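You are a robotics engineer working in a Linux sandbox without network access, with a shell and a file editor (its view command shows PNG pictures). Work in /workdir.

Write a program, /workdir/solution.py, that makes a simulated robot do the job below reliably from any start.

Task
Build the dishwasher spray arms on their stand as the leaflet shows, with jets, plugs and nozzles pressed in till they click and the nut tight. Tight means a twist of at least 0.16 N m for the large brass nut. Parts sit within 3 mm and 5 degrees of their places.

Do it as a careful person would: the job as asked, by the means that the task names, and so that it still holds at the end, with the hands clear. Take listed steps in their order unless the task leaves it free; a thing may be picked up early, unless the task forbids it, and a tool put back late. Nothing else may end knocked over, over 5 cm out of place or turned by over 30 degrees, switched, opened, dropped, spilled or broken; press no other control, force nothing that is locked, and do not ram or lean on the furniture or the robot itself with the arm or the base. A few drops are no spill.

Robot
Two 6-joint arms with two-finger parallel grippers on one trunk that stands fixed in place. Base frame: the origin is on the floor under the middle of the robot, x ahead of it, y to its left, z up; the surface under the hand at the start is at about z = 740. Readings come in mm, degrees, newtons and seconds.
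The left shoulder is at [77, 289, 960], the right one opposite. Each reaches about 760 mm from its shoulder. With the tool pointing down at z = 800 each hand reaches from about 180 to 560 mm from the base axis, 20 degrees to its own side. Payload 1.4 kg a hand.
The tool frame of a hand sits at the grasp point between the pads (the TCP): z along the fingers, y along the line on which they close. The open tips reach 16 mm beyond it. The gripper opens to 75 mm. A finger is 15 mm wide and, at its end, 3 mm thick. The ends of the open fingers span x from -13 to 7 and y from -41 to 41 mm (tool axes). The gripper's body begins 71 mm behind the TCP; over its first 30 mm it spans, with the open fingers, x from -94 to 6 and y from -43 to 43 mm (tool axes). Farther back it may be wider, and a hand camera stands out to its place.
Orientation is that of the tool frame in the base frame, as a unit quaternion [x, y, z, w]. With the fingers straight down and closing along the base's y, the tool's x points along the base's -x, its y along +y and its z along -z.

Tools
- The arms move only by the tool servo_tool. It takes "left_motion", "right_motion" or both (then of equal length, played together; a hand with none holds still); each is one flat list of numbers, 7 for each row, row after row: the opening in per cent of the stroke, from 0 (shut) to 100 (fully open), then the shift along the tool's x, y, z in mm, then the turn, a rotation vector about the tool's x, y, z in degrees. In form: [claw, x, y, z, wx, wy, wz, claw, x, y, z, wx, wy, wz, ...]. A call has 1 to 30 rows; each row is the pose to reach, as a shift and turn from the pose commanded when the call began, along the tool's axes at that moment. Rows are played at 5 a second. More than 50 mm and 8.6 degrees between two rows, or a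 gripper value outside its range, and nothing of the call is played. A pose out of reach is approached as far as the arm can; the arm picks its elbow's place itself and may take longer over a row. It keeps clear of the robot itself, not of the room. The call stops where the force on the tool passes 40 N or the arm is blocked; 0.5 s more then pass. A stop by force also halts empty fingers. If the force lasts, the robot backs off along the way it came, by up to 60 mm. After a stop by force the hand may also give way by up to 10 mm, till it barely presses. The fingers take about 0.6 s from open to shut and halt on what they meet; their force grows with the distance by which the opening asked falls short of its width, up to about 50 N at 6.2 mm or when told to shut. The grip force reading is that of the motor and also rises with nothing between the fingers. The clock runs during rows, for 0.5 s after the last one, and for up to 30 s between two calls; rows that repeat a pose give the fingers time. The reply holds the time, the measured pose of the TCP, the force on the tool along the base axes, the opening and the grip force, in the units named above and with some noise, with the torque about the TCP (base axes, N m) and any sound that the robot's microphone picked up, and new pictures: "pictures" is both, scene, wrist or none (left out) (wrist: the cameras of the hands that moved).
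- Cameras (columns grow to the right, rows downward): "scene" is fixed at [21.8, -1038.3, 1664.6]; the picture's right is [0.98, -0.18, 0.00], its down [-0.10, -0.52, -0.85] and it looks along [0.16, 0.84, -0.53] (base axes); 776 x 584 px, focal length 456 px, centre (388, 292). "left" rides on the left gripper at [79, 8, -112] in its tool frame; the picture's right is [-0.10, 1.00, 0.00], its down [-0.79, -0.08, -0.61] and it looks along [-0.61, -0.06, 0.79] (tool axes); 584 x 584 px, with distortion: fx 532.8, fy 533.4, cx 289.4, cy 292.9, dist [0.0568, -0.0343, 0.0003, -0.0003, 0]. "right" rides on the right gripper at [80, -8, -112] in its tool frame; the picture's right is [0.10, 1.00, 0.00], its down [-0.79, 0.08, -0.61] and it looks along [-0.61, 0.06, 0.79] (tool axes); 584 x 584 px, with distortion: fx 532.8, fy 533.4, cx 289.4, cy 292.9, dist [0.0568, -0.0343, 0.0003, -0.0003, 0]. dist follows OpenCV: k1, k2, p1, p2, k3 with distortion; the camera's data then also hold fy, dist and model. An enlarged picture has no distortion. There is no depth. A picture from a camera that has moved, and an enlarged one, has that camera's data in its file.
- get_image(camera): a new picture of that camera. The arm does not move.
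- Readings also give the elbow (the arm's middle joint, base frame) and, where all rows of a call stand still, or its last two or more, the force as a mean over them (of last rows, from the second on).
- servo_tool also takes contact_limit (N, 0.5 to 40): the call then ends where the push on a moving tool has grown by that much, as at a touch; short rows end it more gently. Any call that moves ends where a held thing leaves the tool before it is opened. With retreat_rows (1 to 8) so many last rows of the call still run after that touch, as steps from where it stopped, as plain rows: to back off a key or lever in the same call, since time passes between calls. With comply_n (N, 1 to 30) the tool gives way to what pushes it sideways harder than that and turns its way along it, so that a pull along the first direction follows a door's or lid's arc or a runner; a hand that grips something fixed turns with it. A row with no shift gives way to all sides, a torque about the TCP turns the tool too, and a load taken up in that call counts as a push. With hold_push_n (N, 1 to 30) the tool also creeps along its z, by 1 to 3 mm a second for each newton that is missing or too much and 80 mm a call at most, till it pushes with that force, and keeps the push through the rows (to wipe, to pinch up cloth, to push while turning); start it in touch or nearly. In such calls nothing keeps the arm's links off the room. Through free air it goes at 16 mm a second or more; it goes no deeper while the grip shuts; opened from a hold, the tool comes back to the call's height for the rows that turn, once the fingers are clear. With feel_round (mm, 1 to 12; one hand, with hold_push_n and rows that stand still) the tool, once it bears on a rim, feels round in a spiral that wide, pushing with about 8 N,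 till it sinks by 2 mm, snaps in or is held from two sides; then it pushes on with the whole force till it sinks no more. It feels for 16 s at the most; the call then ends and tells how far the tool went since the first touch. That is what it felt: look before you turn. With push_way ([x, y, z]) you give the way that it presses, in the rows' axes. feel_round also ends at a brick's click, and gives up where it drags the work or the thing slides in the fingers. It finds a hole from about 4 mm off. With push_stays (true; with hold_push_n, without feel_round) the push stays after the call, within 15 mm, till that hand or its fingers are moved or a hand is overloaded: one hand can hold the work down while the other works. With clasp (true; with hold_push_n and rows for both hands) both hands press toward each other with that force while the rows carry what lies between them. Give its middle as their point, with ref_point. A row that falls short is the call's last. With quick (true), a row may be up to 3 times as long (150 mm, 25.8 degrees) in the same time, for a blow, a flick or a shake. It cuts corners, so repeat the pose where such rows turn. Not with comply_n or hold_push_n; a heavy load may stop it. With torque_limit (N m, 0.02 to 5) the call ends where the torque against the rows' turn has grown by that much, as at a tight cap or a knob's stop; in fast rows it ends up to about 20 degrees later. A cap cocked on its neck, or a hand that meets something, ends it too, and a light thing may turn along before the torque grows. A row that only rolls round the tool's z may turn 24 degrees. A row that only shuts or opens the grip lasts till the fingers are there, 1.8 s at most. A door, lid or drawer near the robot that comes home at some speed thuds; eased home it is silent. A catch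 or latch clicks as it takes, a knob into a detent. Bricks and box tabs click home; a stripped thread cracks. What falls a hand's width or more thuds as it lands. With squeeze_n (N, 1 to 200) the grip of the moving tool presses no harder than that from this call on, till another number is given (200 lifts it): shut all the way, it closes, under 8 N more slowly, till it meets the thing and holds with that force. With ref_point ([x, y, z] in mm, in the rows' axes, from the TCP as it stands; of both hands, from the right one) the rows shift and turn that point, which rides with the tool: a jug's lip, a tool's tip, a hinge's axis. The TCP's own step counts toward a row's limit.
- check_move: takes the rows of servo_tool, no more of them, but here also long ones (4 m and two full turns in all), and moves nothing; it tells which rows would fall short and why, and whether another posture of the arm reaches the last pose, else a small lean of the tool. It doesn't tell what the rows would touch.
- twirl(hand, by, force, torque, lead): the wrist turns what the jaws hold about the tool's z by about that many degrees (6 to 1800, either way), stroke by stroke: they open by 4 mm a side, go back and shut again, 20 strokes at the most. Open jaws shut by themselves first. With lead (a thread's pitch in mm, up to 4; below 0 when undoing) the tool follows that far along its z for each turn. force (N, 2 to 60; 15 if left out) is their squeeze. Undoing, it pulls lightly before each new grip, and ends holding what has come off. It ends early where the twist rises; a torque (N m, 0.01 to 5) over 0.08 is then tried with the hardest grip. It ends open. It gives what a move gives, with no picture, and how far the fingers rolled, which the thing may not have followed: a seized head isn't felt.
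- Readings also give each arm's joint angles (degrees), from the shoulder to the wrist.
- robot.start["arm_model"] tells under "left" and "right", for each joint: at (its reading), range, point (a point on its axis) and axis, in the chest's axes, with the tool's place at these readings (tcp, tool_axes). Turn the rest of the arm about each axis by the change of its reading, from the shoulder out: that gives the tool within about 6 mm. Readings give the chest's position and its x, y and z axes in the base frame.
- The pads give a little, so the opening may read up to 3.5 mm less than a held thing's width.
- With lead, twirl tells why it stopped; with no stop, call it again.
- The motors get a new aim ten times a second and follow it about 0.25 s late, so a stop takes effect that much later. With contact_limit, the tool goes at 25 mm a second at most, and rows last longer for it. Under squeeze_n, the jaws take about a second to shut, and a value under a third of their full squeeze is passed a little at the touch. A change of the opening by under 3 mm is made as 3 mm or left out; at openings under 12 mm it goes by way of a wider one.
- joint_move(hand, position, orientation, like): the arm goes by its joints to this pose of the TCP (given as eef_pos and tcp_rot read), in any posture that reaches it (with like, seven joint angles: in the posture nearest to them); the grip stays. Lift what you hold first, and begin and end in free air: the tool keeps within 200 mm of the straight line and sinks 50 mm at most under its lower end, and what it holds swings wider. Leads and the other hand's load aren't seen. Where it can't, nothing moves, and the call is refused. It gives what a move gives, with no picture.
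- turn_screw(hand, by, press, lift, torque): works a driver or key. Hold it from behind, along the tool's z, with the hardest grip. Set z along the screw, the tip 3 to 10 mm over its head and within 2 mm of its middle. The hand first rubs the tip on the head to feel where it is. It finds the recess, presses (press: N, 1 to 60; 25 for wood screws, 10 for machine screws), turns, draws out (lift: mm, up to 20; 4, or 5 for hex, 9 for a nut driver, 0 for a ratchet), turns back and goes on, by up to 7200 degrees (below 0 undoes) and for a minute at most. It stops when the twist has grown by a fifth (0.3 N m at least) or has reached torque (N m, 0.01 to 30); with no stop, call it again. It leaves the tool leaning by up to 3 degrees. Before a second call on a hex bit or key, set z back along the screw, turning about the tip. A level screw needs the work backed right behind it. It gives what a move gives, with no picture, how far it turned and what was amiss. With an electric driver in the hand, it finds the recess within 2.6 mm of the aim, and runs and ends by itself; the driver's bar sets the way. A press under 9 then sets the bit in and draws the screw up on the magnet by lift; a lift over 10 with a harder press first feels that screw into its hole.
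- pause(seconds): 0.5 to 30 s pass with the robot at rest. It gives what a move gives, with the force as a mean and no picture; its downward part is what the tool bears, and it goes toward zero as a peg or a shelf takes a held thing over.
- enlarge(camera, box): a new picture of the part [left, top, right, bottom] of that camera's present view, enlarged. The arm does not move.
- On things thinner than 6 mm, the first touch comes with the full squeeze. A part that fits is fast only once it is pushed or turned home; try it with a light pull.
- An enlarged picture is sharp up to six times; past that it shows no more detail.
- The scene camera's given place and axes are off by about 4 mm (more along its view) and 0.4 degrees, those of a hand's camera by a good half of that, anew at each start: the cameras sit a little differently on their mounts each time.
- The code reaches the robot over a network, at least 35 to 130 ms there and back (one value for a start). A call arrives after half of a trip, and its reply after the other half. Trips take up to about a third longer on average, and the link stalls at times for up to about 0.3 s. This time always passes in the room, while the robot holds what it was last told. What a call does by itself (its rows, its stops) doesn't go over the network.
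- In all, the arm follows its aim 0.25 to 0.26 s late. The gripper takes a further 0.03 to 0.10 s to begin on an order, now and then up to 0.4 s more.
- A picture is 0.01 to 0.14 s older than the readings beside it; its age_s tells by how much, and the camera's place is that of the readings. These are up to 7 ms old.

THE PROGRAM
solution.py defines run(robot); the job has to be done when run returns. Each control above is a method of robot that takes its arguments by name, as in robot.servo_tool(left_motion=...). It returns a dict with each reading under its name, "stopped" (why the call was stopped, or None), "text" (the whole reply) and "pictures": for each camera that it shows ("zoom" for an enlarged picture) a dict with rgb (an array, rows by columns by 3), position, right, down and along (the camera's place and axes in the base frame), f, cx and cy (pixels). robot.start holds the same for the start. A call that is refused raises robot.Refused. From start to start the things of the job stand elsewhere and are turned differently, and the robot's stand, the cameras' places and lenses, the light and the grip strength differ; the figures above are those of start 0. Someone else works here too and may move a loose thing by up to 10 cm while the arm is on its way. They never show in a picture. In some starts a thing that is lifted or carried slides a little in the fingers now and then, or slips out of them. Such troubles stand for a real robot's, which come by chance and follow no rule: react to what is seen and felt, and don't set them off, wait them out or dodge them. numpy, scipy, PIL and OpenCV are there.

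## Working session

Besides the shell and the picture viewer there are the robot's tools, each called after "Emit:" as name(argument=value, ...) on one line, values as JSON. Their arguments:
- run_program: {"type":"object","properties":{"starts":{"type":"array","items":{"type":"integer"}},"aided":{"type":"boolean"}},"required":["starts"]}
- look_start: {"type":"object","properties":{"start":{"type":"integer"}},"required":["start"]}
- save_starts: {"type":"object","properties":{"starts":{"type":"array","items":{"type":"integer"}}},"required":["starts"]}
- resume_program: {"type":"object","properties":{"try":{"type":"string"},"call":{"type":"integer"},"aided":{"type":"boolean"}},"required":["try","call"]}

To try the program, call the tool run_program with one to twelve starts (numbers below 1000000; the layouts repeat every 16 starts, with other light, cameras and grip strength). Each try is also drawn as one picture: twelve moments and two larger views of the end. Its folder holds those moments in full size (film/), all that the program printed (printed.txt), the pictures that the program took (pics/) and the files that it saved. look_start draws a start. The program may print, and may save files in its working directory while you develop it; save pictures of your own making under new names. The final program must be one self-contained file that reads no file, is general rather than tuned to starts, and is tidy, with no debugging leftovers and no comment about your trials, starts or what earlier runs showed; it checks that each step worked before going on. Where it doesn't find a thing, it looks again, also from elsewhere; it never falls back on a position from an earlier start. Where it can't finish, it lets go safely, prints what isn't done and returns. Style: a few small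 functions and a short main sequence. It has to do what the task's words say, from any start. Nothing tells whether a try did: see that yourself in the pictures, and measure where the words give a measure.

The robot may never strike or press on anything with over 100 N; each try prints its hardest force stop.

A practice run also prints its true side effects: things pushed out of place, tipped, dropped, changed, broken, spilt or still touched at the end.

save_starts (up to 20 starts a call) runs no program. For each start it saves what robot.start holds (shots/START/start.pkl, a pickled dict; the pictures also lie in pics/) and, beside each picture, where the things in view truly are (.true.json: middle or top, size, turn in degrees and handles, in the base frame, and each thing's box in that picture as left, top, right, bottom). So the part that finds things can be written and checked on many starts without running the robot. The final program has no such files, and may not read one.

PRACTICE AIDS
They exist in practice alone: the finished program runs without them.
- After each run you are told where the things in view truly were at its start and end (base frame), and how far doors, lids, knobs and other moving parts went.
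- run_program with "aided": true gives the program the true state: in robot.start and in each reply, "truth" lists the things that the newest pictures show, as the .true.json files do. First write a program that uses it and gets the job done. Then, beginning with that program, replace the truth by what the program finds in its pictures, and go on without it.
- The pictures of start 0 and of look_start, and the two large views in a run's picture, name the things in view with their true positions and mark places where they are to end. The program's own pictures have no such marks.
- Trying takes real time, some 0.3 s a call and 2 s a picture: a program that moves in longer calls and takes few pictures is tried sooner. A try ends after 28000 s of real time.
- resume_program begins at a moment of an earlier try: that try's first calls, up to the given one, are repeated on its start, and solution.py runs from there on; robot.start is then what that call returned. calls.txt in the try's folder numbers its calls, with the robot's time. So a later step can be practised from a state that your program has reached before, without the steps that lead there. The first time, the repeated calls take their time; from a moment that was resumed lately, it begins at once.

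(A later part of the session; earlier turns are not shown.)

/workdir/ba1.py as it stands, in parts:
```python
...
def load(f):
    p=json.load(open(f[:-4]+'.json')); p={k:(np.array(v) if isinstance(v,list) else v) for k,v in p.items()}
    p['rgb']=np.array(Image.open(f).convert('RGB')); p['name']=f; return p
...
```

```bash
mkdir -p /workdir/src && cd /workdir/src && cat > a_core.py <<'EOF'
"""Builds the dishwasher spray arms on their stand, in the order of the leaflet.

Lengths are in mm, angles in radians, and poses are 4 x 4 matrices in the base frame.
"""
import itertools

import cv2
import numpy as np
from scipy.optimize import least_squares
from scipy.spatial.transform import Rotation

DEG = np.pi / 180
UP = np.array([0.0, 0.0, 1.0])
TABLE = 740.0


class Trouble(Exception):
    """A step did not work out."""


# ---------------------------------------------------------------- geometry

def norm(v):
    return np.linalg.norm(v, axis=-1)


def unit(v):
    v = np.asarray(v, float)
    return v / np.maximum(norm(v), 1e-9)[..., None]


def flat(v):
    return np.array([v[0], v[1], 0.0])


def heading(angle):
    return np.array([np.cos(angle), np.sin(angle), 0.0])


def bearing(v):
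    return np.arctan2(v[1], v[0])


def between(a, b):
    return np.arccos(np.clip(unit(a) @ unit(b), -1, 1))


def pose(position=(0, 0, 0), axes=np.eye(3)):
    T = np.eye(4)
    T[:3, :3], T[:3, 3] = axes, position
    return T


def turn(axis, angle):
    T, i, j = np.eye(4), (axis + 1) % 3, (axis + 2) % 3
    T[i, i] = T[j, j] = np.cos(angle)
    T[j, i], T[i, j] = np.sin(angle), -np.sin(angle)
    return T


def twist(v):
    return pose(v[:3], cv2.Rodrigues(np.array(v[3:6], float))[0])


def rotvec(T):
    return Rotation.from_matrix(T[:3, :3]).as_rotvec()


def inverse(T):
    return pose(-T[:3, :3].T @ T[:3, 3], T[:3, :3].T)


def carry(T, points):
    return np.asarray(points, float) @ T[:3, :3].T + T[:3, 3]


def frame(position, z, x=(1, 0.01, 0.02)):
    """The pose with this z axis, and with its x axis as near to x as can be."""
    z = unit(z)
    y = unit(np.cross(z, x))
    return pose(position, np.column_stack([np.cross(y, z), y, z]))


def leaning(azimuth, lean, side=0.0):
    """Tool axes for fingers that point down and lean out toward the azimuth, camera behind."""
    return turn(2, azimuth) @ turn(0, side) @ turn(1, np.pi - lean)


def placed(axes, point, target):
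    """The tool pose with these axes that brings a point of the tool to the target."""
    return pose(target - axes[:3, :3] @ point, axes[:3, :3])


# ---------------------------------------------------------------- the arms

JOINT_AXES = (2, 1, 1, 1, 2, 0)
LINKS = (pose((20, 0, 0)), pose((0, 0, 264)), pose((245, 0, 60)), pose((74, 0, 0)), pose(),
         pose((166.3, 0, -44)) @ turn(1, np.pi / 2))
LIMITS = np.array([[-110, -60, -64, -82, -80, -113], [110, 100, 76, 82, 80, 113]]) * DEG
STIFFNESS = np.array([80, 80, 80, 10, 10, 10]) * 1000.0     # N mm per radian
TIP = np.array([7.0, 0.0, 11.5])                            # corner of the shut fingertips
STROKE = 75.0


def links(base, q):
    """The frames of the six joints and of the tool."""
    frames = [pose(base)]
    for axis, angle, link in zip(JOINT_AXES, q, LINKS):
        frames.append(frames[-1] @ turn(axis, angle) @ link)
    return frames


def joints_for(base, T):
    """The joint angles that give this tool pose; None where it is too far away."""
    wrist = carry(T, (-44, 0, -166.3)) - base
    yaw = bearing(wrist)
    R = turn(2, -yaw) @ T
    side, pitch = np.arcsin(np.clip(R[1, 2], -1, 1)), np.arctan2(-R[2, 2], R[0, 2])
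    rest = (turn(1, pitch) @ turn(2, side)).T @ R
    r, z = norm(wrist[:2]) - 20 - 74 * np.cos(pitch), wrist[2] + 74 * np.sin(pitch)
    upper, fore = 264, np.hypot(245, 60)
    cosine = (r * r + z * z - upper ** 2 - fore ** 2) / (2 * upper * fore)
    if abs(cosine) > 1:
        return None
    bend = np.arccos(cosine)
    shoulder = np.arctan2(r, z) - np.arctan2(fore * np.sin(bend), upper + fore * cosine)
    elbow = bend - np.arctan2(245, 60)
    return np.array([yaw, shoulder, elbow, pitch - shoulder - elbow, side, np.arctan2(rest[2, 1], rest[1, 1])])


def camera_pose(picture):
    return frame(picture["position"], picture["along"], picture["right"])


class Hand:
    """One arm, steered joint by joint, so that the joints' friction can be made up for."""

    def __init__(self, robot, name):
        self.robot, self.name, self.side = robot, name, 1 if name == "left" else -1
        model = robot.start["arm_model"][name]
        chest = np.array(robot.start["chest position"]) * UP
        self.base = flat(model["point"][0]) + chest.round(-1)
        axes = np.array(model["tool_axes"])
        tool = frame(np.array(model["tcp"]) + self.base * UP, axes[2], axes[0])
        self.given_mount = inverse(tool) @ camera_pose(robot.start["pictures"][name])
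        self.mount, self.lens = self.given_mount, robot.start["pictures"][name]
        self.offsets = np.zeros(6)          # true joint angles less their readings
        self.friction = np.ones((2, 6))     # learnt factors on the dead bands, backward and forward
        self.gap, self.squeeze, self.sounds, self.load = STROKE, 200, "", None
        self.take(robot.start)
        self.aim = self.read.copy()

    def take(self, reply):
        a = np.array(reply[self.name + "_joint angles"]) * DEG
        q = np.array([-self.side * a[0], a[1], a[3] - np.pi / 2, a[4],
                      self.side * (a[5] - np.pi / 2), -self.side * a[6]])
        miss = reply[self.name + "_eef_pos"] - links(self.base, q)[-1][:3, 3]
        J = self.jacobian(q)[:3]
        self.read = q + J.T @ np.linalg.solve(J @ J.T + 5000 * np.eye(3), miss)
        self.opening = reply[self.name + "_opening"]
        self.reply = reply

    @property
    def q(self):
        return self.read + self.offsets

    def pose(self, q=None):
        return links(self.base, self.q if q is None else q)[-1]

    def where(self, point):
        return carry(self.pose(), point)

    def jacobian(self, q, point=(0, 0, 0)):
        frames = np.array(links(self.base, q))
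        axes = frames[np.arange(6), :3, JOINT_AXES]
        return np.vstack([np.cross(axes, carry(frames[6], point) - frames[:6, :3, 3]).T, axes.T])

    def solve(self, T, margin=0.0):
        q = joints_for(self.base, T)
        if q is not None and np.all(q >= LIMITS[0] + margin) and np.all(q <= LIMITS[1] - margin):
            return q
        return None

    def band(self, q, ways):
        """How far the aim has to lead each joint before it moves the given way."""
        reach = norm((links(self.base, q)[3][:3, 3] - self.base)[:2])
        width = np.array([0.33, 0.25 + 0.0036 * reach, 0.95, 1.2, 1.0, 0.75]) * DEG
        return ways * width * np.where(ways > 0, self.friction[1], self.friction[0])

    def play(self, aims, pace=44):
        """Sends the motors along these aims (as joint readings)."""
        poses = [self.pose(self.aim)]
        for start, end in zip([self.aim] + list(aims), aims):
            step = inverse(poses[-1]) @ self.pose(end)
            count = int(max(norm(step[:3, 3]) / pace, norm(rotvec(step)) / (7.8 * DEG))) + 1
            poses += [self.pose(start + (end - start) * (i + 1) / count) for i in range(count)]
        for first in range(0, len(poses) - 1, 30):
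            rows = []
            for T in poses[first + 1:first + 31]:
                step = inverse(poses[first]) @ T
                rows += [self.gap / STROKE * 100, *step[:3, 3], *rotvec(step) / DEG]
            reply = self.robot.servo_tool(**{self.name + "_motion": [float(x) for x in rows]}, squeeze_n=self.squeeze)
            self.take(reply)
            self.sounds += str(reply.get("sound", ""))
            if reply["stopped"]:
                self.aim = self.read.copy()
                raise Trouble(f"the {self.name} arm was stopped: {reply['stopped']}")
        self.aim = np.array(aims[-1])

    def follow(self, path, lead=0.9):
        """Moves along a list of true joint angles, with the aim led by the friction."""
        before, ways, aims = self.q, np.zeros(6), []
        for start, end in zip([before] + list(path), path):
            ways = np.where(abs(end - start) > 0.06 * DEG, np.sign(end - start), ways)
            aims.append(end - self.offsets + lead * self.band(end, ways))
        self.play(aims + aims[-1:])
        if len(path) > 2:
            lag = (self.aim - self.read) / (self.band(self.q, ways) + 1e-9)
            for j in np.nonzero((ways * (path[-1] - path[max(-5, -len(path))]) > 1.5 * DEG) & (abs(lag - 1) < 0.6))[0]:
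                self.friction[int(ways[j] > 0), j] *= 1 + 0.15 * (lag[j] - 1)

    def sweep(self, goal, start=None, pace=40):
        """A path that is straight in the joints and eases out at its end."""
        start = self.q if start is None else start
        speeds = self.jacobian((start + goal) / 2) @ (goal - start)
        count = int(max(norm(speeds[:3]) / pace, norm(speeds[3:]) / (7 * DEG))) + 1
        shares = [*np.arange(1, count) / count, 1 - 0.4 / count, 1 - 0.1 / count, 1]
        return [start + (goal - start) * share for share in shares]

    def line(self, T, start=None, pace=12):
        """A path on which the tool goes straight to this pose; None if it cannot."""
        begin = self.pose(start)
        step, spin = T[:3, 3] - begin[:3, 3], rotvec(inverse(begin) @ T)
        count = int(max(norm(step) / pace, norm(spin) / (5 * DEG))) + 2
        path = [self.solve(pose(step * share) @ begin @ twist([0, 0, 0, *spin * share]), -3 * DEG)
                for share in np.arange(1, count + 1) / count]
        return None if any(q is None for q in path) else path

    def slide(self, shift, pace=12):
        path = self.line(pose(shift) @ self.pose(), pace=pace)
        if path is None:
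            raise Trouble("out of reach")
        self.follow(path)

    def grip(self, gap, squeeze=None, rows=5):
        self.gap, self.squeeze = min(gap, STROKE), squeeze or self.squeeze
        self.play([self.read.copy()] * rows)

    def arc(self, point):
        """The way in which a point of the tool sinks when only the shoulder turns."""
        return unit(self.jacobian(self.q, point)[:3, 1])

    def settle(self, T, point, within=0.5, free=None, slack=2.0, angle=1.5 * DEG, tries=10):
        """Creeps till a point of the tool is where T puts it, moving as few joints as will do.

        Along the direction `free` the point may be off by `slack`. Gives the distance that is left.
        """
        weights = np.diag([1.0] * 3 + [0.6 * within / angle] * 3)
        if free is not None:
            weights[:3, :3] -= (1 - 0.7 * within / slack) * np.outer(free, free)
        choices = np.array(list(itertools.product((0, 1), repeat=6))[1:])
        pushing = np.zeros(6)
        for attempt in range(tries + 1):
            now = self.pose()
            miss = weights @ np.r_[carry(T, point) - carry(now, point), rotvec(T @ inverse(now))]
            if max(norm(miss[:3]), 0.6 * norm(miss[3:])) < within or attempt == tries:
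                return norm(miss[:3])
            J = weights @ self.jacobian(self.q, point)
            masked = J * choices[:, None, :]
            steps = np.linalg.pinv(masked) @ miss * choices
            scatter = (norm(J.T) * np.where(pushing, 0.07, 0.12) * DEG) ** 2
            step = steps[np.argmin(norm(miss - steps @ J.T) ** 2 + choices @ scatter)]
            ways, before = np.sign(step), self.read
            fresh = before + 0.8 * (step + self.band(self.q, ways))
            onward = self.aim + ways * np.maximum(0.8 * abs(step), 0.09 * DEG)
            lead = np.where(ways == pushing, onward, fresh) - before
            resting = np.clip(self.aim - before, *(self.band(self.q, np.full(6, s * 0.4)) for s in (-1, 1)))
            bound = abs(step) + 1.7 * abs(self.band(self.q, ways))
            self.play([before + np.where(ways == 0, resting, np.clip(lead, -bound, bound))])
            pushing = ways

    def sink(self, point, depth):
        """Lowers a point of the tool by the shoulder alone, with a force of a few newtons at most."""
        start, lever = self.read, -self.jacobian(self.q, point)[2, 1]
        shoulder = np.eye(6)[1]
        lead = self.band(self.q, shoulder)
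        self.play([start + lead * 0.8] + [start + lead + shoulder * depth / lever * s for s in (0.4, 0.7, 1, 1)])

    def push(self, point, force, travel=1.0, rows=4):
        """Presses with this force at a point of the tool, which may move on by `travel`."""
        J = self.jacobian(self.q, point)
        step = np.linalg.solve(J, np.r_[unit(force), 0, 0, 0])
        lead = self.band(self.q, np.clip(step / (0.03 * DEG), -1, 1)) * 0.7 + step * travel
        goal = self.read + lead + J[:3].T @ force / STIFFNESS
        self.play([self.aim + (goal - self.aim) * min(1, (i + 1) / rows) for i in range(rows + 1)])

    def picture(self, box=None):
        if box is None:
            return View(self, self.robot.get_image(camera=self.name)["pictures"][self.name])
        return View(self, self.robot.enlarge(camera=self.name, box=[int(x) for x in box])["pictures"]["zoom"])

    def close_up(self, points):
        """An enlarged picture that shows these points."""
        local = carry(inverse(self.pose() @ self.mount), points)
        pixels = local[:, :2] / np.maximum(local[:, 2:], 1) * self.lens["f"] + (self.lens["cx"], self.lens["cy"])
        size = self.lens["rgb"].shape[0]
        half = np.clip(np.ptp(pixels, axis=0).max() / 2, size / 11, size / 2 - 1)
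        middle = np.clip((pixels.min(0) + pixels.max(0)) / 2, half, size - half)
        return self.picture([*(middle - half), *(middle + half)])


EOF
cat > b_view.py <<'EOF'
# ---------------------------------------------------------------- pictures

FINGER = np.array([(x, y, z) for x, z, thick in ((7, 11.5, 2.6), (-3, 11.5, 2.6), (7, -15, 7), (-30, -15, 7))
                   for y in (0, thick)])
FINGER_ROOT = np.array([(x, y, z) for x, z, thick in ((7, -15, 7), (-30, -15, 7), (7, -60, 24), (-75, -60, 24))
                        for y in (0, thick)])
PALM = np.array([(x, y, z) for x in (8, -94) for y in (-90, 90) for z in (-57, -75)])


class View:
    """A picture of a hand's camera, without distortion, and the pose that it was taken from."""

    def __init__(self, hand, picture):
        self.hand, self.opening = hand, hand.opening
        self.rgb = np.ascontiguousarray(picture["rgb"])
        self.focal = np.array([picture["f"], picture.get("fy", picture["f"])])
        self.centre = np.array([picture["cx"], picture["cy"]]) - 0.5
        if "dist" in picture:
            K = np.vstack([np.column_stack([np.diag(self.focal), self.centre]), UP])
            self.rgb = cv2.undistort(self.rgb, K, np.array(picture["dist"], float))
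        read = joints_for(hand.base, camera_pose(picture) @ inverse(hand.given_mount))
        self.read = hand.read if read is None else read
        self.locate()
        self.free = np.ones(self.rgb.shape[:2], np.uint8)
        for part, side in itertools.product((FINGER, FINGER_ROOT, PALM), (-1, 1)):
            self.fill(self.free, carry(self.tool, (part + (0, self.opening / 2, 0)) * (1, side, 1)), 0)

    def locate(self):
        self.tool = self.hand.pose(self.read + self.hand.offsets)
        self.camera = self.tool @ self.hand.mount
        self.eye = self.camera[:3, 3]

    def pixels(self, points):
        local = (points - self.eye) @ self.camera[:3, :3]
        return local[..., :2] / np.maximum(local[..., 2:], 1) * self.focal + self.centre

    def rays(self, pixels):
        xy = (np.asarray(pixels, float) - self.centre) / self.focal
        return unit(np.concatenate([xy, np.ones_like(xy[..., :1])], -1) @ self.camera[:3, :3].T)

    def on_plane(self, pixels, height, normal=UP):
        rays = self.rays(pixels)
        return self.eye + rays * ((height - self.eye @ normal) / (rays @ normal))[..., None]

    def scale(self, point):
        """Pixels to the millimetre at this point."""
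        return self.focal[0] / max((point - self.eye) @ self.camera[:3, 2], 1)

    def fill(self, image, points, value):
        hull = cv2.convexHull((np.clip(self.pixels(points), -9000, 9000) * 8).astype(np.int32))
        cv2.fillConvexPoly(image, hull, value, shift=3)

    def shows(self, points):
        return sample(self.free, self.pixels(points), cv2.INTER_NEAREST) > 0


def sample(image, pixels, mode=cv2.INTER_LINEAR):
    """The image's values at an array of pixel positions; zero outside the image."""
    shape = pixels.shape[:-1]
    grid = np.float32(pixels).reshape(-1, shape[-1] if shape else 1, 2)
    return cv2.remap(image, grid, None, mode).reshape(shape + image.shape[2:])


# ---------------------------------------------------------------- calibration

def fingertips(views):
    """Where the two open fingertips show, from pictures with different backgrounds."""
    grey = np.median([view.rgb.mean(2) for view in views], axis=0).astype(np.float32)
    view, steps, tips = views[0], np.arange(-30, 30, 0.25), []
    corners = np.array([TIP + (0, side * (view.opening / 2 + 0.9), 0) for side in (-1, 1)])
    for guess in view.pixels(carry(view.tool, corners)):
        window = sample(grey, guess + np.dstack(np.meshgrid(steps, steps)))
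        dark = window < (np.median(window[:60]) + np.percentile(window[-30:], 10)) / 2
        labels = cv2.connectedComponents(dark.astype(np.uint8))[1]
        rows, columns = np.nonzero(labels == np.bincount(labels[-1], dark[-1]).argmax())
        tips.append(guess + (steps[columns[rows < rows.min() + 12]].mean(), steps[rows.min()]))
    return corners, (np.array(tips) - view.centre) / view.focal


def shared_features(views):
    """For pairs of pictures, the pixels at which they show the same spots of one flat thing."""
    sift, pairs = cv2.SIFT_create(1200), []
    found = [sift.detectAndCompute(view.rgb, cv2.erode(view.free, np.ones((15, 15)))) for view in views]
    for i, j in itertools.combinations(range(len(views)), 2):
        if min(len(found[i][0]), len(found[j][0])) < 30:
            continue
        matches = [a for a, b in cv2.BFMatcher().knnMatch(found[i][1], found[j][1], 2) if a.distance < 0.75 * b.distance]
        if len(matches) >= 25:
            a = np.array([found[i][0][m.queryIdx].pt for m in matches]) - 0.25
            b = np.array([found[j][0][m.trainIdx].pt for m in matches]) - 0.25
            good = np.nonzero(cv2.findHomography(a, b, cv2.RANSAC, 1.2)[1].ravel())[0]
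            if len(good) >= 25:
                good = good[::len(good) // 25]
                pairs.append((views[i], a[good], views[j], b[good]))
    return pairs


def calibrate(hands, views):
    """Fits the joints' offsets and the cameras' mounts to pictures of the leaflet.

    Gives the leaflet's plane (normal, distance) and the spots that were seen on it.
    """
    tips = [fingertips([view for view in views if view.hand is hand]) for hand in hands]
    pairs = shared_features(views)
    spread = np.array([0.5, 0.7, 0.7, 2.5, 2.5, 2.5, 3 / DEG, 3 / DEG, 3 / DEG, 0.3, 0.3, 0.3]) * DEG
    if any(sum(hand in (a.hand, b.hand) for a, _, b, _ in pairs) < 4 for hand in hands):
        raise Trouble("the leaflet was not seen well enough")

    def plane(x):
        normal = (turn(2, x[1] * 0.1) @ turn(1, 0.5 + x[0] * 0.1))[:3, 0]
        return normal @ (760, 100, 850) + x[2] * 50, normal

    def errors(x):
        out = [x[3:] * 0.7]
        for hand, values, (corners, seen) in zip(hands, x[3:].reshape(-1, 12) * spread, tips):
            hand.offsets, hand.mount = values[:6], hand.given_mount @ twist(values[6:])
            local = carry(inverse(hand.mount), corners)
            out.append((local[:, :2] / local[:, 2:] - seen).ravel() * 1500)
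        for view in views:
            view.locate()
        return np.concatenate(out + [0.12 * (b.pixels(a.on_plane(at_a, *plane(x))) - at_b).ravel()
                                     for a, at_a, b, at_b in pairs])

    x = least_squares(errors, np.zeros(3 + 12 * len(hands)), loss="soft_l1", f_scale=5, max_nfev=25).x
    errors(x)
    pairs = [(a, at_a, b, at_b) for a, at_a, b, at_b in pairs
             if np.median(norm(b.pixels(a.on_plane(at_a, *plane(x))) - at_b)) < 12]
    x = least_squares(errors, x, loss="soft_l1", max_nfev=25).x
    e = errors(x)
    note("calibrated", len(pairs), "rms", np.sqrt(np.mean(e[32:] ** 2)) / 0.12, "tips", e[24:32] / 3, *[np.r_[h.offsets / DEG, (inverse(h.given_mount) @ h.mount)[:3, 3]] for h in hands])
    return plane(x), np.vstack([a.on_plane(at_a, *plane(x)) for a, at_a, _, _ in pairs])


EOF
cat > z_dev.py <<'EOF'
# ---------------------------------------------------------------- development only
import os, re, time, signal, pickle
np.set_printoptions(precision=2, suppress=True, linewidth=220)
LOG = []
_T0 = time.time()
_state = {}
def note(*a):
    with open('notes.txt', 'a') as f:
        print('[%d %.0fs]' % (len(LOG), time.time() - _T0), *[np.round(x, 2) if isinstance(x, (float, np.floating)) else x for x in a], file=f)
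def startno():
    m = re.search(r'start(\d+)', os.getcwd()); return int(m.group(1)) if m else -1
class Rec:
    def __init__(s, robot, limit):
        s.r = robot; s.start = robot.start; s.Refused = robot.Refused
        def boom(*a): raise KeyboardInterrupt('watchdog')
        signal.signal(signal.SIGALRM, boom); signal.alarm(limit)
    def __getattr__(s, n):
        def f(**k):
            o = getattr(s.r, n)(**k)
            LOG.append((n, k, {a: b for a, b in o.items() if a != 'pictures'}))
            if o.get('stopped'): note('STOP', o['stopped'])
            for line in o['text'].split('\n'):
                if n == 'servo_tool' and not re.match(r'time_s|left_|right_|chest|head pan|left joints|right joints', line): note('TEXT', line)
            return o
        return f
    def save(s):
        pickle.dump(LOG, open('log.pkl', 'wb'))
def keep(view, tag=''):
    os.makedirs('views', exist_ok=True)
    k = _state['n'] = _state.get('n', 0) + 1
    cv2.imwrite('views/%03d.png' % k, view.rgb[..., ::-1])
    pickle.dump(dict({a: b for a, b in view.__dict__.items() if a in ('opening', 'focal', 'centre', 'read', 'tool', 'camera', 'eye')}, tag=tag, name=view.hand.name, call=len(LOG)), open('views/%03d.pkl' % k, 'wb'))
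    return view
def loadview(f):
    v = View.__new__(View); v.__dict__.update(pickle.load(open(f[:-4] + '.pkl', 'rb'))); v.rgb = cv2.imread(f[:-4] + '.png')[..., ::-1].copy()
    v.free = np.ones(v.rgb.shape[:2], np.uint8)
    for part, side in itertools.product((FINGER, FINGER_ROOT, PALM), (-1, 1)):
        v.fill(v.free, carry(v.tool, (part + (0, v.opening / 2, 0)) * (1, side, 1)), 0)
    return v
EOF
cat > x1.py <<'EOF'
def looking(hand, eye, target, roll):
    """The joint angles for a camera at `eye` that has the target just beyond the fingertips."""
    camera = frame(eye, np.subtract(target, eye), np.cross(UP, np.subtract(target, eye))) @ turn(2, roll) @ turn(0, -0.17)
    return hand.solve(camera @ inverse(hand.mount), 2 * DEG)

def leaflet_poses(hand, target):
    out = []
    for x, y, z, roll in ((300, 60, 1120, 0), (330, 260, 1100, 75), (420, 160, 1030, -40), (330, -20, 1020, -80), (430, 10, 1120, 45), (360, 330, 1000, 0), (260, 160, 1060, 100), (400, 230, 1150, -90)):
        for shrink in (1, 0.8, 0.6, 0.3):
            q = looking(hand, (x, hand.side * y, z), target, roll * hand.side * shrink * DEG)
            if q is not None and hand.pose(q)[2, 3] > 915:
                out.append(q); break
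    return sorted(out, key=lambda q: q[5])

def survey_poses(hand):
    out = []
    for x, y, lean in ((330, 110, 0), (330, 300, 0), (280, 470, 0), (470, 440, 10), (490, 200, 10)):
        p = np.array([x, hand.side * y, 990.])
        out.append(hand.solve(pose(p) @ leaning(0, lean * DEG)))
    return out

def run(robot):
    rb = Rec(robot, 700)
    try:
        hands = [Hand(rb, n) for n in ('left', 'right')]
        park = {h: h.solve(pose((250, 440 * h.side, 1000)) @ leaning(0.5 * h.side, 0)) for h in hands}
        hands[1].follow(hands[1].sweep(park[hands[1]]))
        views = []; others = []
        for h in hands:
            for q in leaflet_poses(h, (760, 110, 860)):
                h.follow(h.sweep(q)); views.append(h.picture())
            h.gap = 0
            for q in survey_poses(h):
                h.follow(h.sweep(q)); others.append(h.picture())
            h.follow(h.sweep(park[h]))
        t = time.time()
        plane, spots = calibrate(hands, views)
        note(time.time() - t, plane, spots.min(0), spots.max(0))
        for v in views: v.locate(); keep(v, 'leaf')
        for v in others: v.locate(); keep(v, 'survey')
        things = {}
        for n, k, o in LOG:
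            for t in o.get('truth', []): things[t['name'], tuple(t['centre'])] = t
        pickle.dump(list(things.values()), open('things.pkl', 'wb'))
        pickle.dump([(h.offsets, h.mount) for h in hands], open('cal.pkl', 'wb'))
        rng = np.random.default_rng(startno())
        for h in hands:
            h.gap = 36
            mine = [t for t in things.values() if ('board' not in t['name'] and 'leaflet' not in t['name'] and 'cloth' not in t['name']) and (('jet' in t['name'] or 'plug' in t['name'] or ' arm' in t['name']) == (h.side > 0))]
            for t in mine:
                c = np.array(t['centre']); big = max(t['size']); az = bearing(c - h.base)
                for k in range(2):
                    if k and big < 100 and rng.random() < .5: continue
                    for attempt in range(200):
                        R = leaning(az + rng.uniform(-1.5, 1.5) * k, rng.uniform(-10, 10 + attempt / 4) * DEG)
                        T = placed(R, np.array([-22, 0, 70]) * (1 if big < 100 else 2.6) + (25 if big > 100 else 8, 0, 0), c)
                        q = h.solve(T, 2 * DEG)
                        if q is not None and (big > 100 or norm((T[:2, 3] - [x['centre'] for x in things.values() if 'stand' in x['name']][0][:2])) > 130): break
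                    else: continue
                    up = h.q.copy(); up[1] -= 12 * DEG; via = q.copy(); via[1] -= 12 * DEG
                    h.follow(h.sweep(up)[:-3] + h.sweep(via, up)[:-3] + h.sweep(q, via))
                    if big < 100:
                        n0 = len(LOG); p = TIP - 3
                        e0 = h.where(p) - carry(T, p)
                        left = h.settle(T, p, 0.5, h.arc(p))
                        note('settle', e0, left, len(LOG) - n0)
                    keep(h.close_up(c + np.array(list(itertools.product((-1, 1), repeat=3))) * (big / 2 + 6)), t)
            up = h.q.copy(); up[1] -= 15 * DEG
            h.follow(h.sweep(up)[:-3] + h.sweep(park[h], up))
            note(h.friction)
    finally:
        rb.save()
EOF
cd ..; cat src/a_core.py src/b_view.py src/z_dev.py src/x1.py > solution.py; cat > t.py <<'EOF'
exec(open('solution.py').read())
class R: start=pickle.load(open('shots/15/start.pkl','rb'))
for n in ('left','right'):
    h=Hand(R,n); print(h.base,h.q/DEG,h.pose()[:3,3],R.start[n+'_eef_pos'])
    for q in leaflet_poses(h,(760,110,860))+survey_poses(h): print(None if q is None else (q/DEG, h.pose(q)[:3,3]))
v=h.picture.__func__
V=View(h,R.start['pictures']['right']); im=V.rgb.copy(); im[V.free==0,0]=160; cv2.imwrite('v/a.png',im[...,::-1])
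EOF
python t.py
```

```text
[ 60. 300. 960.] [35.63  5.6  13.02 72.51 -0.08 34.7 ] [253.81 469.4  961.8 ] [253.8, 469.4, 961.8]
(array([ -37.33,    5.74,   46.94,  -28.88,   22.53, -105.94]), array([449.18,  34.21, 976.95]))
(array([  8.16,  16.31,   0.81,  34.89, -47.12, -72.09]), array([ 508.57,  212.42, 1066.94]))
(array([-35.95,  22.73, -31.15,  72.88,  21.29, -42.86]), array([ 427.05,   73.89, 1068.43]))
(array([ -7.9 ,  24.72,  -4.27,  28.03, -17.83, -41.8 ]), array([548.78, 152.59, 981.47]))
(array([  1.7 ,   6.11,  17.06,  26.04, -21.09,  17.01]), array([479.08, 264.6 , 976.8 ]))
(array([-55.22,   9.94,  33.19,   8.11,  71.15,  53.76]), array([ 383.54,  130.16, 1006.68]))
(array([-33.89,  -4.01,  27.94,  17.56,  38.35,  56.7 ]), array([ 440.61,  203.38, 1040.38]))
(array([-31.18,  21.31, -13.09,  81.78,   0.  , -31.18]), array([330., 110., 990.]))
(array([ 0.  ,  9.14,  2.43, 78.43,  0.  ,  0.  ]), array([330., 300., 990.]))
(array([32.78,  9.14,  2.43, 78.43, -0.  , 32.78]), array([280., 470., 990.]))
None
None
[  60. -300.  960.] [-30.6    5.41   8.29  77.08  -0.5  -29.8 ] [ 268.19 -450.2   983.5 ] [268.2, -450.2, 983.5]
(array([ 61.83,   1.54,  49.76, -26.35, -59.2 , -80.53]), array([ 363.47,  -83.  , 1012.24]))
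(array([ 37.05, -16.97,  40.56,   6.22, -23.72, -69.61]), array([ 414.99, -163.15, 1051.91]))
(array([ -0.56,   3.5 ,  18.28,  30.89,  34.16, -30.82]), array([ 452.54, -229.08,  987.05]))
(array([ 12.17,  33.63, -19.8 ,  39.57,  35.14,  20.26]), array([531.14, -87.73, 993.36]))
(array([ 40.12,  25.16, -34.35,  66.65, -11.03,  22.21]), array([ 421.37,  -15.78, 1072.76]))
(array([ -3.17,  31.69, -23.55,  59.43,  61.05,  46.18]), array([ 498.15, -163.12, 1080.64]))
(array([ 31.54,  16.71,  33.55, -27.63,   9.37,  92.69]), array([460.01,  28.22, 975.89]))
(array([ 31.18,  21.31, -13.09,  81.78,  -0.  ,  31.18]), array([ 330., -110.,  990.]))
(array([ 0.  ,  9.14,  2.43, 78.43,  0.  ,  0.  ]), array([ 330., -300.,  990.]))
(array([-32.78,   9.14,   2.43,  78.43,   0.  , -32.78]), array([ 280., -470.,  990.]))
None
None
```

View /workdir/v/a.png

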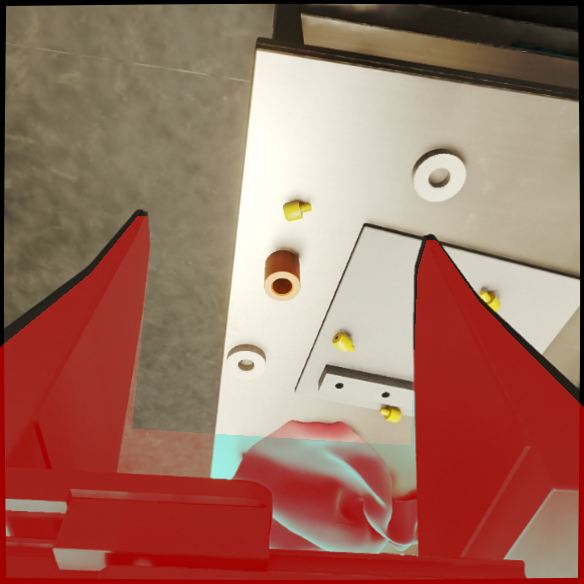

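```bash
cd /workdir; ls; ls src runs; cat src/a_core.py
```

```text
005_start15_obs.pkl
005_start31_obs.pkl
ba1.py
ba2.py
devbase.py
dv.py
e1.py
e2.py
e3.py
fr.py
kin.py
montage.py
pics
runs
shots
solution.py
src
start0
t.py
v
runs:
002_start1
003_start15
004_start15
005_start15
005_start31
006_start15
006_start3
006_start31

src:
a_core.py
b_view.py
x1.py
z_dev.py
"""Builds the dishwasher spray arms on their stand, in the order of the leaflet.

Lengths are in mm, angles in radians, and poses are 4 x 4 matrices in the base frame.
"""
import itertools

import cv2
import numpy as np
from scipy.optimize import least_squares
from scipy.spatial.transform import Rotation

DEG = np.pi / 180
UP = np.array([0.0, 0.0, 1.0])
TABLE = 740.0


class Trouble(Exception):
    """A step did not work out."""


# ---------------------------------------------------------------- geometry

def norm(v):
    return np.linalg.norm(v, axis=-1)


def unit(v):
    v = np.asarray(v, float)
    return v / np.maximum(norm(v), 1e-9)[..., None]


def flat(v):
    return np.array([v[0], v[1], 0.0])


def heading(angle):
    return np.array([np.cos(angle), np.sin(angle), 0.0])


def bearing(v):
    return np.arctan2(v[1], v[0])


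def between(a, b):
    return np.arccos(np.clip(unit(a) @ unit(b), -1, 1))


def pose(position=(0, 0, 0), axes=np.eye(3)):
    T = np.eye(4)
    T[:3, :3], T[:3, 3] = axes, position
    return T


def turn(axis, angle):
    T, i, j = np.eye(4), (axis + 1) % 3, (axis + 2) % 3
    T[i, i] = T[j, j] = np.cos(angle)
    T[j, i], T[i, j] = np.sin(angle), -np.sin(angle)
    return T


def twist(v):
    return pose(v[:3], cv2.Rodrigues(np.array(v[3:6], float))[0])


def rotvec(T):
    return Rotation.from_matrix(T[:3, :3]).as_rotvec()


def inverse(T):
    return pose(-T[:3, :3].T @ T[:3, 3], T[:3, :3].T)


def carry(T, points):
    return np.asarray(points, float) @ T[:3, :3].T + T[:3, 3]


def frame(position, z, x=(1, 0.01, 0.02)):
    """The pose with this z axis, and with its x axis as near to x as can be."""
    z = unit(z)
    y = unit(np.cross(z, x))
    return pose(position, np.column_stack([np.cross(y, z), y, z]))


def leaning(azimuth, lean, side=0.0):
    """Tool axes for fingers that point down and lean out toward the azimuth, camera behind."""
    return turn(2, azimuth) @ turn(0, side) @ turn(1, np.pi - lean)


def placed(axes, point, target):
    """The tool pose with these axes that brings a point of the tool to the target."""
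    return pose(target - axes[:3, :3] @ point, axes[:3, :3])


# ---------------------------------------------------------------- the arms

JOINT_AXES = (2, 1, 1, 1, 2, 0)
LINKS = (pose((20, 0, 0)), pose((0, 0, 264)), pose((245, 0, 60)), pose((74, 0, 0)), pose(),
         pose((166.3, 0, -44)) @ turn(1, np.pi / 2))
LIMITS = np.array([[-110, -60, -64, -82, -80, -113], [110, 100, 76, 82, 80, 113]]) * DEG
STIFFNESS = np.array([80, 80, 80, 10, 10, 10]) * 1000.0     # N mm per radian
TIP = np.array([7.0, 0.0, 11.5])                            # corner of the shut fingertips
STROKE = 75.0


def links(base, q):
    """The frames of the six joints and of the tool."""
    frames = [pose(base)]
    for axis, angle, link in zip(JOINT_AXES, q, LINKS):
        frames.append(frames[-1] @ turn(axis, angle) @ link)
    return frames


def joints_for(base, T):
    """The joint angles that give this tool pose; None where it is too far away."""
    wrist = carry(T, (-44, 0, -166.3)) - base
    yaw = bearing(wrist)
    R = turn(2, -yaw) @ T
    side, pitch = np.arcsin(np.clip(R[1, 2], -1, 1)), np.arctan2(-R[2, 2], R[0, 2])
    rest = (turn(1, pitch) @ turn(2, side)).T @ R
    r, z = norm(wrist[:2]) - 20 - 74 * np.cos(pitch), wrist[2] + 74 * np.sin(pitch)
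    upper, fore = 264, np.hypot(245, 60)
    cosine = (r * r + z * z - upper ** 2 - fore ** 2) / (2 * upper * fore)
    if abs(cosine) > 1:
        return None
    bend = np.arccos(cosine)
    shoulder = np.arctan2(r, z) - np.arctan2(fore * np.sin(bend), upper + fore * cosine)
    elbow = bend - np.arctan2(245, 60)
    return np.array([yaw, shoulder, elbow, pitch - shoulder - elbow, side, np.arctan2(rest[2, 1], rest[1, 1])])


def camera_pose(picture):
    return frame(picture["position"], picture["along"], picture["right"])


class Hand:
    """One arm, steered joint by joint, so that the joints' friction can be made up for."""

    def __init__(self, robot, name):
        self.robot, self.name, self.side = robot, name, 1 if name == "left" else -1
        model = robot.start["arm_model"][name]
        chest = np.array(robot.start["chest position"]) * UP
        self.base = flat(model["point"][0]) + chest.round(-1)
        axes = np.array(model["tool_axes"])
        tool = frame(np.array(model["tcp"]) + self.base * UP, axes[2], axes[0])
        self.given_mount = inverse(tool) @ camera_pose(robot.start["pictures"][name])
        self.mount, self.lens = self.given_mount, robot.start["pictures"][name]
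        self.offsets = np.zeros(6)          # true joint angles less their readings
        self.friction = np.ones((2, 6))     # learnt factors on the dead bands, backward and forward
        self.gap, self.squeeze, self.sounds, self.load = STROKE, 200, "", None
        self.take(robot.start)
        self.aim = self.read.copy()

    def take(self, reply):
        a = np.array(reply[self.name + "_joint angles"]) * DEG
        q = np.array([-self.side * a[0], a[1], a[3] - np.pi / 2, a[4],
                      self.side * (a[5] - np.pi / 2), -self.side * a[6]])
        miss = reply[self.name + "_eef_pos"] - links(self.base, q)[-1][:3, 3]
        J = self.jacobian(q)[:3]
        self.read = q + J.T @ np.linalg.solve(J @ J.T + 5000 * np.eye(3), miss)
        self.opening = reply[self.name + "_opening"]
        self.reply = reply

    @property
    def q(self):
        return self.read + self.offsets

    def pose(self, q=None):
        return links(self.base, self.q if q is None else q)[-1]

    def where(self, point):
        return carry(self.pose(), point)

    def jacobian(self, q, point=(0, 0, 0)):
        frames = np.array(links(self.base, q))
        axes = frames[np.arange(6), :3, JOINT_AXES]
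        return np.vstack([np.cross(axes, carry(frames[6], point) - frames[:6, :3, 3]).T, axes.T])

    def solve(self, T, margin=0.0):
        q = joints_for(self.base, T)
        if q is not None and np.all(q >= LIMITS[0] + margin) and np.all(q <= LIMITS[1] - margin):
            return q
        return None

    def band(self, q, ways):
        """How far the aim has to lead each joint before it moves the given way."""
        reach = norm((links(self.base, q)[3][:3, 3] - self.base)[:2])
        width = np.array([0.33, 0.25 + 0.0036 * reach, 0.95, 1.2, 1.0, 0.75]) * DEG
        return ways * width * np.where(ways > 0, self.friction[1], self.friction[0])

    def play(self, aims, pace=44):
        """Sends the motors along these aims (as joint readings)."""
        poses = [self.pose(self.aim)]
        for start, end in zip([self.aim] + list(aims), aims):
            step = inverse(poses[-1]) @ self.pose(end)
            count = int(max(norm(step[:3, 3]) / pace, norm(rotvec(step)) / (7.8 * DEG))) + 1
            poses += [self.pose(start + (end - start) * (i + 1) / count) for i in range(count)]
        for first in range(0, len(poses) - 1, 30):
            rows = []
            for T in poses[first + 1:first + 31]:
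                step = inverse(poses[first]) @ T
                rows += [self.gap / STROKE * 100, *step[:3, 3], *rotvec(step) / DEG]
            reply = self.robot.servo_tool(**{self.name + "_motion": [float(x) for x in rows]}, squeeze_n=self.squeeze)
            self.take(reply)
            self.sounds += str(reply.get("sound", ""))
            if reply["stopped"]:
                self.aim = self.read.copy()
                raise Trouble(f"the {self.name} arm was stopped: {reply['stopped']}")
        self.aim = np.array(aims[-1])

    def follow(self, path, lead=0.9):
        """Moves along a list of true joint angles, with the aim led by the friction."""
        before, ways, aims = self.q, np.zeros(6), []
        for start, end in zip([before] + list(path), path):
            ways = np.where(abs(end - start) > 0.06 * DEG, np.sign(end - start), ways)
            aims.append(end - self.offsets + lead * self.band(end, ways))
        self.play(aims + aims[-1:])
        if len(path) > 2:
            lag = (self.aim - self.read) / (self.band(self.q, ways) + 1e-9)
            for j in np.nonzero((ways * (path[-1] - path[max(-5, -len(path))]) > 1.5 * DEG) & (abs(lag - 1) < 0.6))[0]:
                self.friction[int(ways[j] > 0), j] *= 1 + 0.15 * (lag[j] - 1)

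    def sweep(self, goal, start=None, pace=40):
        """A path that is straight in the joints and eases out at its end."""
        start = self.q if start is None else start
        speeds = self.jacobian((start + goal) / 2) @ (goal - start)
        count = int(max(norm(speeds[:3]) / pace, norm(speeds[3:]) / (7 * DEG))) + 1
        shares = [*np.arange(1, count) / count, 1 - 0.4 / count, 1 - 0.1 / count, 1]
        return [start + (goal - start) * share for share in shares]

    def line(self, T, start=None, pace=12):
        """A path on which the tool goes straight to this pose; None if it cannot."""
        begin = self.pose(start)
        step, spin = T[:3, 3] - begin[:3, 3], rotvec(inverse(begin) @ T)
        count = int(max(norm(step) / pace, norm(spin) / (5 * DEG))) + 2
        path = [self.solve(pose(step * share) @ begin @ twist([0, 0, 0, *spin * share]), -3 * DEG)
                for share in np.arange(1, count + 1) / count]
        return None if any(q is None for q in path) else path

    def slide(self, shift, pace=12):
        path = self.line(pose(shift) @ self.pose(), pace=pace)
        if path is None:
            raise Trouble("out of reach")
        self.follow(path)

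    def grip(self, gap, squeeze=None, rows=5):
        self.gap, self.squeeze = min(gap, STROKE), squeeze or self.squeeze
        self.play([self.read.copy()] * rows)

    def arc(self, point):
        """The way in which a point of the tool sinks when only the shoulder turns."""
        return unit(self.jacobian(self.q, point)[:3, 1])

    def settle(self, T, point, within=0.5, free=None, slack=2.0, angle=1.5 * DEG, tries=10):
        """Creeps till a point of the tool is where T puts it, moving as few joints as will do.

        Along the direction `free` the point may be off by `slack`. Gives the distance that is left.
        """
        weights = np.diag([1.0] * 3 + [0.6 * within / angle] * 3)
        if free is not None:
            weights[:3, :3] -= (1 - 0.7 * within / slack) * np.outer(free, free)
        choices = np.array(list(itertools.product((0, 1), repeat=6))[1:])
        pushing = np.zeros(6)
        for attempt in range(tries + 1):
            now = self.pose()
            miss = weights @ np.r_[carry(T, point) - carry(now, point), rotvec(T @ inverse(now))]
            if max(norm(miss[:3]), 0.6 * norm(miss[3:])) < within or attempt == tries:
                return norm(miss[:3])
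            J = weights @ self.jacobian(self.q, point)
            masked = J * choices[:, None, :]
            steps = np.linalg.pinv(masked) @ miss * choices
            scatter = (norm(J.T) * np.where(pushing, 0.07, 0.12) * DEG) ** 2
            step = steps[np.argmin(norm(miss - steps @ J.T) ** 2 + choices @ scatter)]
            ways, before = np.sign(step), self.read
            fresh = before + 0.8 * (step + self.band(self.q, ways))
            onward = self.aim + ways * np.maximum(0.8 * abs(step), 0.09 * DEG)
            lead = np.where(ways == pushing, onward, fresh) - before
            resting = np.clip(self.aim - before, *(self.band(self.q, np.full(6, s * 0.4)) for s in (-1, 1)))
            bound = abs(step) + 1.7 * abs(self.band(self.q, ways))
            self.play([before + np.where(ways == 0, resting, np.clip(lead, -bound, bound))])
            pushing = ways

    def sink(self, point, depth):
        """Lowers a point of the tool by the shoulder alone, with a force of a few newtons at most."""
        start, lever = self.read, -self.jacobian(self.q, point)[2, 1]
        shoulder = np.eye(6)[1]
        lead = self.band(self.q, shoulder)
        self.play([start + lead * 0.8] + [start + lead + shoulder * depth / lever * s for s in (0.4, 0.7, 1, 1)])

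    def push(self, point, force, travel=1.0, rows=4):
        """Presses with this force at a point of the tool, which may move on by `travel`."""
        J = self.jacobian(self.q, point)
        step = np.linalg.solve(J, np.r_[unit(force), 0, 0, 0])
        lead = self.band(self.q, np.clip(step / (0.03 * DEG), -1, 1)) * 0.7 + step * travel
        goal = self.read + lead + J[:3].T @ force / STIFFNESS
        self.play([self.aim + (goal - self.aim) * min(1, (i + 1) / rows) for i in range(rows + 1)])

    def picture(self, box=None):
        if box is None:
            return View(self, self.robot.get_image(camera=self.name)["pictures"][self.name])
        return View(self, self.robot.enlarge(camera=self.name, box=[int(x) for x in box])["pictures"]["zoom"])

    def close_up(self, points):
        """An enlarged picture that shows these points."""
        local = carry(inverse(self.pose() @ self.mount), points)
        pixels = local[:, :2] / np.maximum(local[:, 2:], 1) * self.lens["f"] + (self.lens["cx"], self.lens["cy"])
        size = self.lens["rgb"].shape[0]
        half = np.clip(np.ptp(pixels, axis=0).max() / 2, size / 11, size / 2 - 1)
        middle = np.clip((pixels.min(0) + pixels.max(0)) / 2, half, size - half)
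        return self.picture([*(middle - half), *(middle + half)])
```

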